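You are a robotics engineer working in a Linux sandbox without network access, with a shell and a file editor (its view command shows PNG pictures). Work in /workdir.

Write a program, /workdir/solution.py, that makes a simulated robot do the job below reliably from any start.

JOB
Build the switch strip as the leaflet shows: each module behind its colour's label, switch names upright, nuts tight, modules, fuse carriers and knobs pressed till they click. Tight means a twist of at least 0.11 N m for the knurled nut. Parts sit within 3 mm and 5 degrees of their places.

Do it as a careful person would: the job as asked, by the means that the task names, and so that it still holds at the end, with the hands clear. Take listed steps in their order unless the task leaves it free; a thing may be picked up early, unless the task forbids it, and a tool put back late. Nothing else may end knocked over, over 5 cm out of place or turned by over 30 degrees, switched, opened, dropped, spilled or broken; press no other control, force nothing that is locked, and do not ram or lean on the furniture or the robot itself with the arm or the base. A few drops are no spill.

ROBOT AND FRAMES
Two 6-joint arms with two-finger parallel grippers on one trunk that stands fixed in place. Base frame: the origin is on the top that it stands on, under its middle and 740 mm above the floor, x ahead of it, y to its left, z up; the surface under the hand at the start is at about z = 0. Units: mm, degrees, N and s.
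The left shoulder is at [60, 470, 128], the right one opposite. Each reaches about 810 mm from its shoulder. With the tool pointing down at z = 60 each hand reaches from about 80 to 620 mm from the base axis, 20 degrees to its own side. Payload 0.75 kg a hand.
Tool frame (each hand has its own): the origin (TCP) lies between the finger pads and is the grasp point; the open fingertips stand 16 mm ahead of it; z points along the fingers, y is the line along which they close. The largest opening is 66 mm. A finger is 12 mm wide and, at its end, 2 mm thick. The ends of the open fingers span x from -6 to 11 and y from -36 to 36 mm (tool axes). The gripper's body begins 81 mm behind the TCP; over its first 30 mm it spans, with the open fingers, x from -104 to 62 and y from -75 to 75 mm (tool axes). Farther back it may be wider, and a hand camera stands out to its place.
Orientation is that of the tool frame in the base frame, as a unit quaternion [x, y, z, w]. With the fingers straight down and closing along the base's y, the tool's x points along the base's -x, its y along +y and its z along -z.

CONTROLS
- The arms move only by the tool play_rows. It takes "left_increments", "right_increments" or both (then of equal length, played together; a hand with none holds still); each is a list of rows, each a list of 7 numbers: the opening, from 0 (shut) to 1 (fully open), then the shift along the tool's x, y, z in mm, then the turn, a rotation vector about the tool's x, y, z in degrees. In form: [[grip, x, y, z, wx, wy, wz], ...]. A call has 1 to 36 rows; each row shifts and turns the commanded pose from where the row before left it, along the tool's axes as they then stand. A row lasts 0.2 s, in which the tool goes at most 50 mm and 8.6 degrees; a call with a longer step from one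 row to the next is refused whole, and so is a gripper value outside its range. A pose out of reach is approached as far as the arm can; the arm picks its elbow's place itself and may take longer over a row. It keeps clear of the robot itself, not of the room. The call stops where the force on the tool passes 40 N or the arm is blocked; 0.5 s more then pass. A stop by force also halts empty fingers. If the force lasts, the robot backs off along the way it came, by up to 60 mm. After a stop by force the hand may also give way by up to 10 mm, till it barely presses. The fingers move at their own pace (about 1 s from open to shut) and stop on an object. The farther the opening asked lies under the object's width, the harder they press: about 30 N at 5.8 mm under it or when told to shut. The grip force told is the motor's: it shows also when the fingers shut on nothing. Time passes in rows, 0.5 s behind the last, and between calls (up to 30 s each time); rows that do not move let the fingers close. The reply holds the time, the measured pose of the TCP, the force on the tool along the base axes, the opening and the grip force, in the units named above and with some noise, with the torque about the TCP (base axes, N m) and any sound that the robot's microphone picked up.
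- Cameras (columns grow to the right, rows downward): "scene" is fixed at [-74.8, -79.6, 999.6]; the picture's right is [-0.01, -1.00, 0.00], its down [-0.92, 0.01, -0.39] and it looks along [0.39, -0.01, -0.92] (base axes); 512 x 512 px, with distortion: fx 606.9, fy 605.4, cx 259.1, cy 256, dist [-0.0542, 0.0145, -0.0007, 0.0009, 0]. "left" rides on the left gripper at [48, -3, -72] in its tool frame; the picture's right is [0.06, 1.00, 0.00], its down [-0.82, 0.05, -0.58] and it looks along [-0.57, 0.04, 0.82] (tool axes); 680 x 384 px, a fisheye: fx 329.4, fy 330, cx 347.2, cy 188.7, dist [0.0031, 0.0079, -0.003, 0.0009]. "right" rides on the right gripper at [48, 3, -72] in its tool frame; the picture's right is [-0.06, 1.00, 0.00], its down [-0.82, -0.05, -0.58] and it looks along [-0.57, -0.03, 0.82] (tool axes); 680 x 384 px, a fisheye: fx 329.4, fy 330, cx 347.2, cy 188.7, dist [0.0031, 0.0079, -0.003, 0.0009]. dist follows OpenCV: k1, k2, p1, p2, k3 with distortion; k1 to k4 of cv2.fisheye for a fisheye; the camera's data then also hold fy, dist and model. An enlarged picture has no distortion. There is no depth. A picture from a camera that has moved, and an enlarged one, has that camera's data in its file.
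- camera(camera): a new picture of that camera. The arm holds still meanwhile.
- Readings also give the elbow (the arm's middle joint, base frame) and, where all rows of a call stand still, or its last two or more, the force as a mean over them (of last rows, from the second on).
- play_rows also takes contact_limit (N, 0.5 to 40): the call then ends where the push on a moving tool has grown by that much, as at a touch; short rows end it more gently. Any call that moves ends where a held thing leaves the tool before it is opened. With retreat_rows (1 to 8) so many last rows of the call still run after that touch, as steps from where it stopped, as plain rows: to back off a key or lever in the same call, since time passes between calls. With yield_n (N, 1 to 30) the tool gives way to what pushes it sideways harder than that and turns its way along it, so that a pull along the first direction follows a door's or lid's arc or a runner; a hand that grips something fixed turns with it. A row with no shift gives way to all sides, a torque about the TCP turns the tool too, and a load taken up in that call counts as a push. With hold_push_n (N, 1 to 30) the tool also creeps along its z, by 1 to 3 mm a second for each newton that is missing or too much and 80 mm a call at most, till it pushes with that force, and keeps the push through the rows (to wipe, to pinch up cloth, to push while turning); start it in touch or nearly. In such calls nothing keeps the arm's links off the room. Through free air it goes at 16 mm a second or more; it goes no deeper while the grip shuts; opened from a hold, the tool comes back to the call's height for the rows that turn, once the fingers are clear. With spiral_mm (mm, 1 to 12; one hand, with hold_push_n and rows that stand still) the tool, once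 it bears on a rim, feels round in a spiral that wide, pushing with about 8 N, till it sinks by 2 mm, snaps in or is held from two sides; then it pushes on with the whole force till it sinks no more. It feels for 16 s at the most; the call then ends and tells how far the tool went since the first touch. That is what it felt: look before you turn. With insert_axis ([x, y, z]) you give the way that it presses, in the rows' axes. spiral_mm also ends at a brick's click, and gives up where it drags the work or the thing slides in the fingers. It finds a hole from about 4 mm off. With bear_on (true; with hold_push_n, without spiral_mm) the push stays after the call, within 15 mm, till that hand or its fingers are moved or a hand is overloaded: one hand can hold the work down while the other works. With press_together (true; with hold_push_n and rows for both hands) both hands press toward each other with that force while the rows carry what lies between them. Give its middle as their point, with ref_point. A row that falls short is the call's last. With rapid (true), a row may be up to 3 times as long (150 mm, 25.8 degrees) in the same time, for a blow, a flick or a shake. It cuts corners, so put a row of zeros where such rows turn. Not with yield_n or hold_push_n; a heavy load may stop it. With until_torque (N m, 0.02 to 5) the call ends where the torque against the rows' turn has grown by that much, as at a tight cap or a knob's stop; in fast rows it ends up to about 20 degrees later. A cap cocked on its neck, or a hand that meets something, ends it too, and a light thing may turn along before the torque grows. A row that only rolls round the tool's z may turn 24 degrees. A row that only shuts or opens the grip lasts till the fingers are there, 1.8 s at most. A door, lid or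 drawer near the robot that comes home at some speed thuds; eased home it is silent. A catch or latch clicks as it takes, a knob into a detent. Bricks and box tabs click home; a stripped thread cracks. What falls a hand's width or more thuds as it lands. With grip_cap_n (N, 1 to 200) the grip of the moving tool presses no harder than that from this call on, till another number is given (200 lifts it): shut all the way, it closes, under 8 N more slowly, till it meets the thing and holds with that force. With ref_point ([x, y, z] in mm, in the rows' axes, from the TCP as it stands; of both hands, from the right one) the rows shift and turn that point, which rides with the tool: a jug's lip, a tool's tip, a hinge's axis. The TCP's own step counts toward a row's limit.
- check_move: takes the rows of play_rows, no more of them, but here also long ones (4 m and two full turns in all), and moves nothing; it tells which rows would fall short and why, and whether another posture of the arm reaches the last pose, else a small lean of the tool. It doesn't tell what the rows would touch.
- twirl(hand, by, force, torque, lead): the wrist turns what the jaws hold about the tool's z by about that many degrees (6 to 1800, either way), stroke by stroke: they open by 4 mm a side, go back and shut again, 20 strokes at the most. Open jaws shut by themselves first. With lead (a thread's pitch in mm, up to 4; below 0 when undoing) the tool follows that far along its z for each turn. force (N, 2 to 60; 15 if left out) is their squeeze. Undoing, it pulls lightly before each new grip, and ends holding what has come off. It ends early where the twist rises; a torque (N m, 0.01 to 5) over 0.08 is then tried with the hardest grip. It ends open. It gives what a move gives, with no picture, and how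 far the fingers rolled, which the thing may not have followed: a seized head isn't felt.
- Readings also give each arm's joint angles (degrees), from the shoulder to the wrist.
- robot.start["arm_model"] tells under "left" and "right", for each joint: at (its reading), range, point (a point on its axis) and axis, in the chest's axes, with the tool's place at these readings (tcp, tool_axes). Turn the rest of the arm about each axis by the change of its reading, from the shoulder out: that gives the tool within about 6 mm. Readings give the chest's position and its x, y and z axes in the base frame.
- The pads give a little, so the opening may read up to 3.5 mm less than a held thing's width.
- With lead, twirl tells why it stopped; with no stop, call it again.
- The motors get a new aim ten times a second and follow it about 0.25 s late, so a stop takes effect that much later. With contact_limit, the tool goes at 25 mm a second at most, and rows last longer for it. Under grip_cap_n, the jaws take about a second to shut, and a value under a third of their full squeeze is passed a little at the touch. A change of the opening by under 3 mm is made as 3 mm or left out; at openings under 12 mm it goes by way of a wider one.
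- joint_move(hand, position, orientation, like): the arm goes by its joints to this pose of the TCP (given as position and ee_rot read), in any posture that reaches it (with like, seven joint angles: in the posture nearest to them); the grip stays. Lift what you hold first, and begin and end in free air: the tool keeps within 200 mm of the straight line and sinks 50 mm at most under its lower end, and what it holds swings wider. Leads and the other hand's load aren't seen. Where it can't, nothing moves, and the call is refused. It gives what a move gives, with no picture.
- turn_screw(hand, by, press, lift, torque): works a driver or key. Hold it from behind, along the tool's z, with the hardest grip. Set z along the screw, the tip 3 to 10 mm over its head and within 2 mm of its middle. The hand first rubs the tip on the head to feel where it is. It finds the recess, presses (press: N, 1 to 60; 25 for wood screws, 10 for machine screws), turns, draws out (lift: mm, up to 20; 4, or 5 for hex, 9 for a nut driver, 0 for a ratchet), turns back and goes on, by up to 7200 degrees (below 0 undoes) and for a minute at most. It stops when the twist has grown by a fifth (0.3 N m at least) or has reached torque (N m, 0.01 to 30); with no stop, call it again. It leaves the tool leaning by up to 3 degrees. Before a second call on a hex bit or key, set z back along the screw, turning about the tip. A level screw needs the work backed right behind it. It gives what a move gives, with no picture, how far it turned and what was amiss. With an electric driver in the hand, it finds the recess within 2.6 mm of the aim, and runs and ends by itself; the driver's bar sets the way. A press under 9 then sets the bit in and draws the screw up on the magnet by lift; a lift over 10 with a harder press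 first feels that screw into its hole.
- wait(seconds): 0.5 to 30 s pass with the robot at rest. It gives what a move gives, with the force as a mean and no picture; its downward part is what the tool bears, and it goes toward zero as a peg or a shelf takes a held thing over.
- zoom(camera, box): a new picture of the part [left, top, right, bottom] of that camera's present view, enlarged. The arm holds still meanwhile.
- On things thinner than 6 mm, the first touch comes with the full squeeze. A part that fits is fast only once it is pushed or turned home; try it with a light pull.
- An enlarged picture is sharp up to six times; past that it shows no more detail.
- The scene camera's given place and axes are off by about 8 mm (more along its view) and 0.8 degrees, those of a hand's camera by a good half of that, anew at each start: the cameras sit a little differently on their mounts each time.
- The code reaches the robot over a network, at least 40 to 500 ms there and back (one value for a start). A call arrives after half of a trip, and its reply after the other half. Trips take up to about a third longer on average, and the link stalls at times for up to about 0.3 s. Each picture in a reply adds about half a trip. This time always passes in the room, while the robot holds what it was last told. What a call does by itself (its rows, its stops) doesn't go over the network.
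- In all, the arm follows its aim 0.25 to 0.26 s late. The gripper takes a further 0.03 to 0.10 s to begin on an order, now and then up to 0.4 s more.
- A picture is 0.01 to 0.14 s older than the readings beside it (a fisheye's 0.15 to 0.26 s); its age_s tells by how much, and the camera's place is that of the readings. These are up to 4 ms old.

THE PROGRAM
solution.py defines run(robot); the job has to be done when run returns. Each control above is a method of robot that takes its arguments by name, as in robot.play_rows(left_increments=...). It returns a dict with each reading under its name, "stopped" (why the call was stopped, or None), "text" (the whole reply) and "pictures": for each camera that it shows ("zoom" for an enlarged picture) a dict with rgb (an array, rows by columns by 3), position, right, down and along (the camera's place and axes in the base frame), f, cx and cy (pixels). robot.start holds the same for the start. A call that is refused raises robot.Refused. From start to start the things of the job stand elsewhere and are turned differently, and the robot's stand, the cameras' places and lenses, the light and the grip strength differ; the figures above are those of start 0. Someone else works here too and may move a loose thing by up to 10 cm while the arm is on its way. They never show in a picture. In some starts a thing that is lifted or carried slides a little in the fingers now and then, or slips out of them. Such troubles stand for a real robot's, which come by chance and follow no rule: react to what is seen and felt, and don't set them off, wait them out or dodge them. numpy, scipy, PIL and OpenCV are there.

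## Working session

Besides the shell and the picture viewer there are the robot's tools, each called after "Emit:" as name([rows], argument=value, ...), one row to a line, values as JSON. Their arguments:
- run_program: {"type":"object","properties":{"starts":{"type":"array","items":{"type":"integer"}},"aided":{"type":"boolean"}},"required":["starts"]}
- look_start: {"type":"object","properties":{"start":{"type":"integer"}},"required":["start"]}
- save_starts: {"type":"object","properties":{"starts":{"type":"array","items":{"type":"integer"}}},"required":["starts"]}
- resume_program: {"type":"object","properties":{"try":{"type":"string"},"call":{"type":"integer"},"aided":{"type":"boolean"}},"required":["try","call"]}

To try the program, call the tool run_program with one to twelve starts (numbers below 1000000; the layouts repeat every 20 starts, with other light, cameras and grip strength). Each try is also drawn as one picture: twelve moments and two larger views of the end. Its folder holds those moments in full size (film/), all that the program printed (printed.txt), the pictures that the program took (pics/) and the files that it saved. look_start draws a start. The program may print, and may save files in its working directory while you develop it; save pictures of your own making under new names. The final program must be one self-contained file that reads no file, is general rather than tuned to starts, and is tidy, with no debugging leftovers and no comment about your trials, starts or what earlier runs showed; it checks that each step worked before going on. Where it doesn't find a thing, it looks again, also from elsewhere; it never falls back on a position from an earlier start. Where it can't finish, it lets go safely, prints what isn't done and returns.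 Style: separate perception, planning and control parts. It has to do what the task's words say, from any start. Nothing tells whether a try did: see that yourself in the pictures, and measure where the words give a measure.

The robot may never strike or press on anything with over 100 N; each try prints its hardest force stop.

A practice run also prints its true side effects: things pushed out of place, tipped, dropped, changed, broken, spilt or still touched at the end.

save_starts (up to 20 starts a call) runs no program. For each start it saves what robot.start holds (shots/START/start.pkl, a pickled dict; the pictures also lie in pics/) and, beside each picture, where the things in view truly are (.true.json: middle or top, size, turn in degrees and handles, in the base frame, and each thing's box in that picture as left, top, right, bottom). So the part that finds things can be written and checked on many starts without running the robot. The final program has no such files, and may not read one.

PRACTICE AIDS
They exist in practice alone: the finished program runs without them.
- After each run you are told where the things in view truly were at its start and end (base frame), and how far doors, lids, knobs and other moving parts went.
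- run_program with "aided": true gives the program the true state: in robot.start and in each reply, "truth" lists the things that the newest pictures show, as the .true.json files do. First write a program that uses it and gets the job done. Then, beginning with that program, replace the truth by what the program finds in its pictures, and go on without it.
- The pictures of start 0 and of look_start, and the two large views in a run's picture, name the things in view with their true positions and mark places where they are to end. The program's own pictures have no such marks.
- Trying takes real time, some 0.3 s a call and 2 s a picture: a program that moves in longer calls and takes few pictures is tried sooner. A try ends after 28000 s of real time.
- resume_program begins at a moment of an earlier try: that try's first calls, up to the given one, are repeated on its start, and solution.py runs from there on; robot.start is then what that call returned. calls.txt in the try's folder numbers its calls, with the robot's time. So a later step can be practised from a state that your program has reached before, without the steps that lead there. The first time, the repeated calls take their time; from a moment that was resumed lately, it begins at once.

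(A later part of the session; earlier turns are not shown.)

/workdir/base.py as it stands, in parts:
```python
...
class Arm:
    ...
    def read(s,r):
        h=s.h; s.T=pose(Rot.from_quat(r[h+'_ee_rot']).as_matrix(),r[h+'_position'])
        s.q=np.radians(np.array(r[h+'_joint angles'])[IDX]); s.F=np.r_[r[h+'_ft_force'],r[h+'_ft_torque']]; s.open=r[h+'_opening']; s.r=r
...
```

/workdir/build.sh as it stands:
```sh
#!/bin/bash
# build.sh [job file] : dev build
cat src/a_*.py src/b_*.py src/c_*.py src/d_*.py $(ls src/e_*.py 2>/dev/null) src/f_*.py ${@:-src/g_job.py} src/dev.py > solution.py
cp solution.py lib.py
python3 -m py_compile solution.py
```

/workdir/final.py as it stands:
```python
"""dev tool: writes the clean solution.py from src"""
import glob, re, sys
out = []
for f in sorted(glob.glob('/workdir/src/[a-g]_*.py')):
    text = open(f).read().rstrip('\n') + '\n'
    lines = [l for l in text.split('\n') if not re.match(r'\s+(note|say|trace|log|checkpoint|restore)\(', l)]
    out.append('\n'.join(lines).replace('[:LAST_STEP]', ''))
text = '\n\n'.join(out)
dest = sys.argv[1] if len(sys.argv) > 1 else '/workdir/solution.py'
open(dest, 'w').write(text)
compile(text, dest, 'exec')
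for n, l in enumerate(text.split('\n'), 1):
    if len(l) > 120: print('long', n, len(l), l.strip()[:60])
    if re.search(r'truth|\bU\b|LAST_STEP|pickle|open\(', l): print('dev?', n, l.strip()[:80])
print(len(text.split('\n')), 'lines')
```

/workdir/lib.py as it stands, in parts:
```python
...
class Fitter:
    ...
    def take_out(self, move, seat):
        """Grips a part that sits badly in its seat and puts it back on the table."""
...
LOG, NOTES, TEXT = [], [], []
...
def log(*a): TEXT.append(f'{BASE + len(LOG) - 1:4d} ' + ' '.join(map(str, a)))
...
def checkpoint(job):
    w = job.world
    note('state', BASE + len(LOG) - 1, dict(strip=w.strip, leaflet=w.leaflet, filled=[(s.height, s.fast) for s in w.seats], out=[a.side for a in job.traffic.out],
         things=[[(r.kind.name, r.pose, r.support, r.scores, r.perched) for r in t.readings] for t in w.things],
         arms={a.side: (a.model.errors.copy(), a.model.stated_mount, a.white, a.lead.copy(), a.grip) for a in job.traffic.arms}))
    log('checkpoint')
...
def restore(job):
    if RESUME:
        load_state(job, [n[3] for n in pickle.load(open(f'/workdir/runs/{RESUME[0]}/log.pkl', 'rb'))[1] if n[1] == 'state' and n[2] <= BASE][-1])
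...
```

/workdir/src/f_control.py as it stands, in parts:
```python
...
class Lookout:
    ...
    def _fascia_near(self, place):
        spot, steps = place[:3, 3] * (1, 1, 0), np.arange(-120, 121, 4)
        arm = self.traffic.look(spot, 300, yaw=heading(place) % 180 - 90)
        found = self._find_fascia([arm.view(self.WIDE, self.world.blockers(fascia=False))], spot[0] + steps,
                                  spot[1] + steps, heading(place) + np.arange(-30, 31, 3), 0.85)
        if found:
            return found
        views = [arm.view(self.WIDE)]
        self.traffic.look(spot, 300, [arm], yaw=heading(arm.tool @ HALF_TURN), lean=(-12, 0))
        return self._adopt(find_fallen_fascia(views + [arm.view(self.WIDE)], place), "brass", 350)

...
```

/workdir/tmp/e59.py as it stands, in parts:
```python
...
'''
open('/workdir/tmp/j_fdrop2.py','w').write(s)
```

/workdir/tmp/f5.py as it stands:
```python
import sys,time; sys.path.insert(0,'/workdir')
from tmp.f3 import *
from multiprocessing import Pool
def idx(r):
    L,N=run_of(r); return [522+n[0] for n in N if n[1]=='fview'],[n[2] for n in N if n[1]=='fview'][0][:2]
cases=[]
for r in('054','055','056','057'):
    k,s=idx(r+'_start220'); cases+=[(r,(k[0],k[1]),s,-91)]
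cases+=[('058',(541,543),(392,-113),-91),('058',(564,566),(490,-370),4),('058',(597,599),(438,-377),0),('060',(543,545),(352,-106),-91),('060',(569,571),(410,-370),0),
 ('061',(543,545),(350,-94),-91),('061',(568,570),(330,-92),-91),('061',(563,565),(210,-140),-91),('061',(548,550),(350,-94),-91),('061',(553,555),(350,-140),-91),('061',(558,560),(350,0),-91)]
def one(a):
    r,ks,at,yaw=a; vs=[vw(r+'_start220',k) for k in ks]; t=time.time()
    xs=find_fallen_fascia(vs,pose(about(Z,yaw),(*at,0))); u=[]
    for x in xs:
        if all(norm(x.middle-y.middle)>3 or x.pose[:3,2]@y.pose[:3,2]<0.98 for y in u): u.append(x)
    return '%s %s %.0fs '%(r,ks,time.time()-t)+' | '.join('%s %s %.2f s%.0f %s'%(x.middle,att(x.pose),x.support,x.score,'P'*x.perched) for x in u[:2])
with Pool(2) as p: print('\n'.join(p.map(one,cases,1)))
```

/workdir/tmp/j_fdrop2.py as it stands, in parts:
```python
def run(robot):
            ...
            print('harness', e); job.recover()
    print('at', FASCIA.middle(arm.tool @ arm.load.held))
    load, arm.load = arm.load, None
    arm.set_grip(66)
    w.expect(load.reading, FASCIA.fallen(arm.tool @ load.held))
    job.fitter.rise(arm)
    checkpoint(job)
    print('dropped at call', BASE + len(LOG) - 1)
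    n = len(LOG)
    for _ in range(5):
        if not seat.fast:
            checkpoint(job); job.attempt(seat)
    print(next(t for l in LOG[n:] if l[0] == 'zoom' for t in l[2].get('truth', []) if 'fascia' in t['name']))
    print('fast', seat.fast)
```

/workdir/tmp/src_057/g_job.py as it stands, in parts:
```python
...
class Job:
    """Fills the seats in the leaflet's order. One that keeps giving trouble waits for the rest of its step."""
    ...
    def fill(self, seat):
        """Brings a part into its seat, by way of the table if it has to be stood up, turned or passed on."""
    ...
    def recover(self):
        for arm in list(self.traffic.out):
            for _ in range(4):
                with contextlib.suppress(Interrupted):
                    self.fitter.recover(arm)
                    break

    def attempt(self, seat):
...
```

```bash
cd /workdir && sed -i 's/"brass", 350)/"brass", 400)/' src/f_control.py && sed -i 's/for _ in range(5):/for _ in range(3):/' tmp/j_fdrop2.py && python3 - <<'EOF'
s=open('/workdir/tmp/j_fdrop2.py').read()
s=s.replace("    n = len(LOG)\n","    n = len(LOG)\n    job.lookout.search = lambda *a: None\n")
open('/workdir/tmp/j_fdrop2.py','w').write(s)
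EOF
./build.sh src/g_job.py tmp/j_fdrop2.py; cp -r src tmp/src_061
```

```text
(no output)
```

Emit:
resume_program(try="053_start220", call=522, aided=true)

```text
start 220: the program ran to its end; ended at 1588 s after 71 calls; force stops 0; side effects: none; picture: runs/062_start220/film.png
truly, at the start (base frame, mm): brass fascia middle [446.0, -132.0, 7.0], turned -89.0 degrees; red switch module middle [432.0, -339.0, 20.0], turned -100.0 degrees; yellow switch module middle [363.0, 101.0, 20.0], turned -115.0 degrees; blue switch module middle [139.0, 102.0, 20.0], turned -93.0 degrees; green switch module middle [254.0, 78.0, 20.0], turned -85.0 degrees; white pilot lamp middle [327.0, -411.0, 12.0], turned 113.0 degrees; orange fuse holder middle [284.0, 201.0, 12.0], turned 50.0 degrees; brown fuse holder middle [206.0, -229.0, 12.0], turned -44.0 degrees; black dimmer module middle [138.0, -285.0, 30.0], turned -119.0 degrees; teal dimmer module middle [415.0, 177.0, 12.0], turned -7.0 degrees; orange fuse carrier middle [311.0, -299.0, 14.0], turned -55.0 degrees; brown fuse carrier middle [298.0, -228.0, 14.0], turned -125.0 degrees; knurled nut middle [287.0, -6.0, 5.0], turned -113.0 degrees; knurled nut middle [293.0, -75.0, 5.0], turned -108.0 degrees; dimmer knob middle [292.0, -156.0, 9.0], turned -111.0 degrees; dimmer knob middle [231.0, 2.0, 9.0], turned -82.0 degrees
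truly, at the end (base frame, mm): brass fascia middle [350.0, -101.0, 37.0], turned -90.0 degrees; red switch module middle [350.0, -16.0, 28.0], turned -90.0 degrees; yellow switch module middle [350.0, -44.0, 28.0], turned -90.0 degrees; blue switch module middle [350.0, -156.0, 28.0], turned -91.0 degrees; green switch module middle [350.0, -184.0, 28.0], turned -90.0 degrees; white pilot lamp middle [350.0, -100.0, 28.0], turned 90.0 degrees; orange fuse holder middle [350.0, -72.0, 26.0], turned -90.0 degrees; brown fuse holder middle [350.0, -128.0, 26.0], turned -90.0 degrees; black dimmer module middle [350.0, 30.0, 38.0], turned -90.0 degrees; teal dimmer module middle [350.0, -230.0, 38.0], turned -90.0 degrees; orange fuse carrier middle [311.0, -299.0, 14.0], turned -55.0 degrees; brown fuse carrier middle [298.0, -228.0, 14.0], turned -125.0 degrees; knurled nut middle [287.0, -6.0, 5.0], turned -113.0 degrees; knurled nut middle [293.0, -75.0, 5.0], turned -108.0 degrees; dimmer knob middle [292.0, -156.0, 9.0], turned -111.0 degrees; dimmer knob middle [231.0, 2.0, 9.0], turned -82.0 degrees
at [352.3 -95.5  88.9]
dropped at call 536
{'name': 'brass fascia', 'centre': [369.0, -90.0, 51.0], 'size': [304.0, 56.0, 13.0], 'yaw': -90.0, 'tilt': 53, 'foot_top_z': [24.0, 78.0]}
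fast True
cpu 31
```

```bash
cd /workdir && cut -c1-200 runs/062_start220/text.txt
```

```text
 526 relocate 0.91 [-0.1  0.4 -0.1 -0.1 -0.2 -0.1] {'brass': 548}
 531 shut r [-0.4 -0.7 -1.   0.1 -0.1  0.2] F [-1.3 -1.1  2.2] op 55.7  
 536 checkpoint
 536 checkpoint
 538 seated 0.37 8.6 [ 0.1  1.  -1.9 -0.5 -0.   0.1]
 543 adopt 0.90 [366.5 -95.4  49.9] [-0.  -0.8  0.6] {'brass': np.float64(697.5934342242344)} True
 543 == brass fascia at +0 mm stage 3.8 r [366.5 -95.4  49.9] [ 170. -130.    0.] pitch 16 F [ 5.1 11.3  2.2] op 65.7  
 546 relocate 0.55 [-0.1 -0.4 -0.6  0.7 -1.3 -0.8] {'brass': 121}
 551 shut r [-0.6  0.6  0.9 -0.2 -0.1 -0.4] F [ 0.8 -0.1  1.6] op 36.3  
 554 held 0.85 [-0.3 -1.   2.2  0.4  1.3 -0.2]
 560 down r [-2.5  0.4  1.1 -0.2  0.6  0.1] F [-1.1  3.3  3.3] op 36.3  
 567 == brass fascia at +0 mm fit 0.0 r [ 170.3 -124.9    7.1] [ 347.4 -104.8   30. ] pitch 0 F [-4.9 -8.1 -4.1] op 65.9  
 569 relocate 0.92 [-0.2  0.1  0.2  0.  -0.1 -0.1] {'brass': 577}
 573 shut r [-0.2 -0.3 -0.3 -0.  -0.1  0.3] F [1.5 2.1 5.3] op 55.7  
 576 held 0.82 [ 0.1  0.  -0.4  0.2  0.3  0.4]
 585 lined r [ 0.7 -0.  30.7  0.1 -0.2  0.3] F [ 2.4  4.  -4.9] op 55.7  
 586 touch r [ 0.7 -0.2  7.5 -0.3 -0.2 -0. ] F [0.6 1.3 2.2] op 55.7  
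 587 felt r [-0.2 -0.7  0.  -0.8  1.  -0.2] F [0.9 1.5 4.9] op 55.7   the right tool went since the first touch: [-0.2, -0.2, -0.5]
 593 seated 0.91 0.5 [ 0.7 -0.7  1.3 -0.3 -0.3  0.2]
```

```bash
cd /workdir && echo "3 0 -45 -10" > tmp/fdrop.txt
```

```text
(no output)
```

Emit:
resume_program(try="053_start220", call=522, aided=true)

```text
start 220: the program ran to its end; ended at 1699 s after 97 calls; force stops 0; side effects: none; picture: runs/063_start220/film.png
truly, at the start (base frame, mm): brass fascia middle [446.0, -132.0, 7.0], turned -89.0 degrees; red switch module middle [432.0, -339.0, 20.0], turned -100.0 degrees; yellow switch module middle [363.0, 101.0, 20.0], turned -115.0 degrees; blue switch module middle [139.0, 102.0, 20.0], turned -93.0 degrees; green switch module middle [254.0, 78.0, 20.0], turned -85.0 degrees; white pilot lamp middle [327.0, -411.0, 12.0], turned 113.0 degrees; orange fuse holder middle [284.0, 201.0, 12.0], turned 50.0 degrees; brown fuse holder middle [206.0, -229.0, 12.0], turned -44.0 degrees; black dimmer module middle [138.0, -285.0, 30.0], turned -119.0 degrees; teal dimmer module middle [415.0, 177.0, 12.0], turned -7.0 degrees; orange fuse carrier middle [311.0, -299.0, 14.0], turned -55.0 degrees; brown fuse carrier middle [298.0, -228.0, 14.0], turned -125.0 degrees; knurled nut middle [287.0, -6.0, 5.0], turned -113.0 degrees; knurled nut middle [293.0, -75.0, 5.0], turned -108.0 degrees; dimmer knob middle [292.0, -156.0, 9.0], turned -111.0 degrees; dimmer knob middle [231.0, 2.0, 9.0], turned -82.0 degrees
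truly, at the end (base frame, mm): brass fascia middle [350.0, -101.0, 37.0], turned -90.0 degrees; red switch module middle [350.0, -16.0, 28.0], turned -90.0 degrees; yellow switch module middle [350.0, -44.0, 28.0], turned -90.0 degrees; blue switch module middle [350.0, -156.0, 28.0], turned -90.0 degrees; green switch module middle [350.0, -184.0, 28.0], turned -90.0 degrees; white pilot lamp middle [350.0, -100.0, 28.0], turned 90.0 degrees; orange fuse holder middle [350.0, -72.0, 26.0], turned -90.0 degrees; brown fuse holder middle [350.0, -128.0, 26.0], turned -90.0 degrees; black dimmer module middle [350.0, 30.0, 38.0], turned -90.0 degrees; teal dimmer module middle [350.0, -230.0, 38.0], turned -90.0 degrees; orange fuse carrier middle [311.0, -299.0, 14.0], turned -55.0 degrees; brown fuse carrier middle [306.0, -238.0, 6.0], turned -170.0 degrees; knurled nut middle [287.0, -6.0, 5.0], turned -113.0 degrees; knurled nut middle [293.0, -75.0, 5.0], turned -108.0 degrees; dimmer knob middle [292.0, -156.0, 9.0], turned -111.0 degrees; dimmer knob middle [230.0, 2.0, 9.0], turned -82.0 degrees
at [ 305.5 -107.   111.7]
dropped at call 537
{'name': 'brass fascia', 'centre': [242.0, -103.0, 18.0], 'size': [304.0, 56.0, 13.0], 'yaw': -91.0, 'tilt': 176, 'foot_top_z': [0.0, 35.0]}
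fast True
cpu 75
```

```bash
cd /workdir && cut -c1-200 runs/063_start220/text.txt
```

```text
 526 relocate 0.91 [-0.1  0.5 -0.2 -0.1 -0.2 -0.1] {'brass': 547}
 532 shut r [ 0.1 -0.6 -0.3 -0.1 -0.1 -0.1] F [-0.8 -0.1  2.8] op 55.7  
 537 checkpoint
 537 checkpoint
 539 seated 0.53 8.6 [ 0.2  0.1 -1.7  0.9  0.5 -0.5]
 544 adopt 0.74 [ 239.7 -106.1   18. ] [-0.1  0.  -1. ] {'brass': np.float64(1128.2357797999268)} True
 546 == brass fascia at +0 mm stage 8.4 r [ 239.7 -106.1   18. ] [ 175.6 -213.2   28. ] pitch 37 F [0.6 1.4 3.3] op 65.7  
 549 relocate 0.83 [-0.6  0.1 -0.3  0.1 -0.   0.2] {'brass': 681}
 557 shut r [-0.2  0.  -0.3  0.  -0.1 -0.1] F [ 0.3  7.3 -1.7] op 36.1  
 560 held 0.59 [ 0.1 -0.3  0.4  1.5 -0.2 -0.1]
 563 down r [-0.5  0.2  0.7 -0.1 -0.1 -0.2] F [1.3 1.2 6.5] op 36.1  
 572 adopt 0.77 [ 170.4 -210.2   28.2] [-0.  1.  0.] {'brass': np.float64(561.1041080859306)} False
 572 == brass fascia at +0 mm stage 4.0 r [ 170.4 -210.2   28.2] [ 151.  -188.4    0. ] pitch 51 F [ 0.4 -6.6 -3.4] op 65.9  
 574 relocate 0.72 [-0.8 -0.2  0.5  0.7 -0.1 -0.1] {'brass': 174}
 581 shut r [ 0.2  0.3  0.2 -0.2  0.   0.1] F [-0.8  7.2 -0.9] op 36.3  
 585 held 0.82 [0.1 0.8 1.8 1.8 0.2 0.1]
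 591 down r [ 1.4  0.5  1.1  0.1 -0.3  0. ] F [-1.3  1.   6.2] op 36.3  
 597 == brass fascia at +0 mm fit 0.0 r [ 149.5 -185.7    7.1] [ 347.4 -104.8   30. ] pitch 0 F [-0.4  0.6 -4.9] op 65.9  
 599 relocate 0.90 [ 0.3  0.2  0.  -0.1 -0.  -0.1] {'brass': 548}
 605 shut r [-0.5  0.  -0.3  0.  -0.1  0. ] F [0.8 0.9 2.8] op 55.7  
 609 held 0.86 [-0.6 -0.1 -0.5  0.5 -0.2  0. ]
 611 lined r [ 0.4 -0.3 30.5 -0.1 -0.4  0.1] F [1.4 0.6 1.6] op 55.7  
 612 touch r [-0.5 -1.2  8.3 -0.3 -0.1  0.1] F [0.2 1.5 2.2] op 55.7  
 613 felt r [-0.3 -0.4 -0.1 -0.7  1.1  0.8] F [-0.4  1.2  4.9] op 55.7   the right tool went since the first touch: [0.4, -1.1, -1.0]
 619 seated 0.90 0.6 [ 0.6 -0.6  1.2 -0.3 -0.3  0.5]
```

```bash
cd /workdir && cat > tmp/j_out.py <<'EOF'


def run(robot):
    """fits parts, takes them out again, and fits them anew"""
    job = Job(robot); restore(job); w = job.world
    for seat in (job.steps[3][0], job.steps[4][0], job.steps[4][3]):
        try:
            job.fill(seat); log('TAKE OUT', seat.height)
            job.fitter.take_out(job.fitting[seat], seat)
        except Interrupted as e:
            print('harness', e); job.recover()
        for _ in range(3):
            if not seat.fast:
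                checkpoint(job); job.attempt(seat)
        print(seat, seat.fast)
EOF
./build.sh src/g_job.py tmp/j_out.py
```

```text
(no output)
```

Emit:
resume_program(try="053_start220", call=522, aided=true)

```text
start 220: the program ran to its end; ended at 2077 s after 264 calls; force stops 0; side effects: none; picture: runs/064_start220/film.png
truly, at the start (base frame, mm): brass fascia middle [446.0, -132.0, 7.0], turned -89.0 degrees; red switch module middle [432.0, -339.0, 20.0], turned -100.0 degrees; yellow switch module middle [363.0, 101.0, 20.0], turned -115.0 degrees; blue switch module middle [139.0, 102.0, 20.0], turned -93.0 degrees; green switch module middle [254.0, 78.0, 20.0], turned -85.0 degrees; white pilot lamp middle [327.0, -411.0, 12.0], turned 113.0 degrees; orange fuse holder middle [284.0, 201.0, 12.0], turned 50.0 degrees; brown fuse holder middle [206.0, -229.0, 12.0], turned -44.0 degrees; black dimmer module middle [138.0, -285.0, 30.0], turned -119.0 degrees; teal dimmer module middle [415.0, 177.0, 12.0], turned -7.0 degrees; orange fuse carrier middle [311.0, -299.0, 14.0], turned -55.0 degrees; brown fuse carrier middle [298.0, -228.0, 14.0], turned -125.0 degrees; knurled nut middle [287.0, -6.0, 5.0], turned -113.0 degrees; knurled nut middle [293.0, -75.0, 5.0], turned -108.0 degrees; dimmer knob middle [292.0, -156.0, 9.0], turned -111.0 degrees; dimmer knob middle [231.0, 2.0, 9.0], turned -82.0 degrees
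truly, at the end (base frame, mm): brass fascia middle [350.0, -100.0, 37.0], turned -90.0 degrees; red switch module middle [350.0, -16.0, 28.0], turned -90.0 degrees; yellow switch module middle [350.0, -44.0, 28.0], turned -90.0 degrees; blue switch module middle [350.0, -156.0, 28.0], turned -90.0 degrees; green switch module middle [350.0, -184.0, 28.0], turned -90.0 degrees; white pilot lamp middle [350.0, -100.0, 28.0], turned 90.0 degrees; orange fuse holder middle [350.0, -72.0, 26.0], turned -90.0 degrees; brown fuse holder middle [350.0, -128.0, 26.0], turned -90.0 degrees; black dimmer module middle [350.0, 30.0, 38.0], turned -90.0 degrees; teal dimmer module middle [350.0, -230.0, 38.0], turned -90.0 degrees; orange fuse carrier middle [350.0, -72.0, 41.0], turned -90.0 degrees; brown fuse carrier middle [298.0, -228.0, 14.0], turned -125.0 degrees; knurled nut middle [412.0, -218.0, 5.0], turned -104.0 degrees; knurled nut middle [350.0, -230.0, 49.0], turned -77.0 degrees; dimmer knob middle [292.0, -156.0, 9.0], turned -111.0 degrees; dimmer knob middle [231.0, 2.0, 9.0], turned -82.0 degrees
brass fascia at +0 mm True
orange fuse carrier at -28 mm True
steel nut at +130 mm True
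cpu 15
```

```bash
cd /workdir && grep -v -E "felt|touch|lined|bear|grip|stroke|tips" runs/064_start220/text.txt | cut -c1-150
```

```text
 524 == brass fascia at +0 mm fit 0.0 r [ 442.6 -138.     7.1] [ 347.4 -104.8   30. ] pitch 0 F [-10.9  -5.5  -4.7] op 65.9  
 526 relocate 0.91 [-0.1  0.2 -0.2 -0.1 -0.2 -0.1] {'brass': 545}
 530 shut r [-0.7  0.4 -0.2 -0.  -0.1 -0.2] F [-2.1 -1.4  2.2] op 55.7  
 533 held 0.82 [ 0.7  0.  -0.4  0.   0.2 -0.1]
 541 TAKE OUT -0.10746702957403542
 547 shut r [-0.7 -0.2  0.9 -0.2 -0.3  0.1] F [0.8 0.5 5.5] op 55.7  
 553 down r [-1.9  0.2 -0.8  0.3  0.1 -0.1] F [1.4 1.8 2.8] op 55.7  
 556 checkpoint
 558 seated 0.53 8.6 [-0.  -0.7 -1.7  0.2 -0.2 -0.2]
 560 == brass fascia at +0 mm fit 0.0 r [ 449.5 -179.5    6.9] [ 347.4 -104.8   30. ] pitch 0 F [-12.7  -5.5  -4.6] op 65.7  
 562 relocate 0.91 [-0.4  0.6 -0.2 -0.1  0.  -0.1] {'brass': 558}
 567 shut r [-0.2  0.7  0.2  0.1  0.1 -0.1] F [1.7 1.8 3.3] op 55.7  
 570 held 0.83 [ 0.3 -0.   0.   0.1  0.2 -0. ]
 584 seated 0.89 0.6 [ 0.1 -0.5  1.4 -0.3 -0.3  0.1]
 586 == orange fuse carrier at -28 mm fit 0.0 r [ 305.1 -303.    14. ] [347.9 -76.8  27.5] pitch 0 F [ 7.1  2.5 -0.1] op 65.7  
 588 relocate 0.98 [-0.  -0.1 -0.3 -0.1 -0.4  0. ] {'orange': 122, 'brown': 5}
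 593 shut r [ 0.2  0.6  0.2 -0.1  0.1  0.2] F [1.  2.3 4. ] op 21.8  
 596 held 0.93 [ 1.4  0.  -4.6  0.4 -0.4  0.3]
 603 TAKE OUT 8.929504564749422
 608 shut r [-0.  -0.2 -0.8  0.  -0.2 -0.1] F [-4.6 -5.4  1.1] op 21.8  
 614 down r [-1.2  0.4 -0.3 -0.2  0.   0.3] F [-3.7 -4.1  2.3] op 21.8  
 617 checkpoint
 619 seated 0.56 6.5 [-0.1  0.1 -3.5  0.4 -0.2  0.4]
 621 == orange fuse carrier at -28 mm fit 0.0 r [395.7 -76.6  13.5] [347.9 -76.8  27.5] pitch 0 F [-9.7 -8.1 -1.7] op 65.9  
 623 relocate 0.96 [ 0.6  0.3 -0.1  0.1 -0.6 -0.1] {'orange': 104, 'brown': 1}
 628 shut r [ 0.1  0.2  0.3 -0.2 -0.1  0.3] F [ 5.2  7.  -0.6] op 21.8  
 631 held 0.94 [ 0.5 -0.3 -0.2 -0.5 -0.9 -0. ]
 657 == steel nut at +130 mm fit 0.0 r [285.5  -9.7   4.8] [ 345.2 -234.7   44.5] pitch 0 F [ 5.  10.  -0.7] op 65.9  
 660 relocate 0.73 [ 0.3  0.4 -0.6 -0.5  0.2  0.2] {'steel': 78}
 665 shut r [ 0.7  0.1 -1.1  0.2 -0.1  0.2] F [-0.5  0.1  2.7] op 21.6  
 668 held 0.83 [ 0.  -0.7 -0.7 -2.1 -0.3  0. ]
 677 TAKE OUT 4.824777964082436
 682 shut r [ 0.1 -0.3  0.5 -0.1  0.1  0.4] F [1.3 0.1 4.9] op 21.1  
 691 down r [ 1.6 -2.9  2.3 -0.8 -0.5  0.2] F [3.7 3.5 2.2] op 21.1  
 694 checkpoint
 696 seated 0.16 7.7 [ 0.   0.  14.6  0.2  0.1  0. ]
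 696 == steel nut at +130 mm fit 0.0 r [290.6 -78.6   4.8] [ 345.2 -234.7   44.5] pitch 0 F [ 6.5  4.7 -0.3] op 65.5  
 698 relocate 0.75 [-0.2  0.3  0.3  0.1  0.1 -1.6] {'steel': 12}
 703 shut r [-0.2  0.1 -1.2 -0.2 -0.6 -0.1] F [ 5.7  8.9 -1.2] op 21.6  
 706 held 0.85 [-0.6  0.  -1.2 -0.1  2.8 -0.7]
```

```bash
cd /workdir && rm -f resume.txt && python3 final.py tmp/clean.py && python3 tmp/unused.py; ./build.sh && rm -rf tmp/src_065 && cp -r src tmp/src_065 && df -h /workdir | tail -1
```

```text
2441 lines
def run 2435
/dev/vda        252G  6.1G   76G   8% /
```

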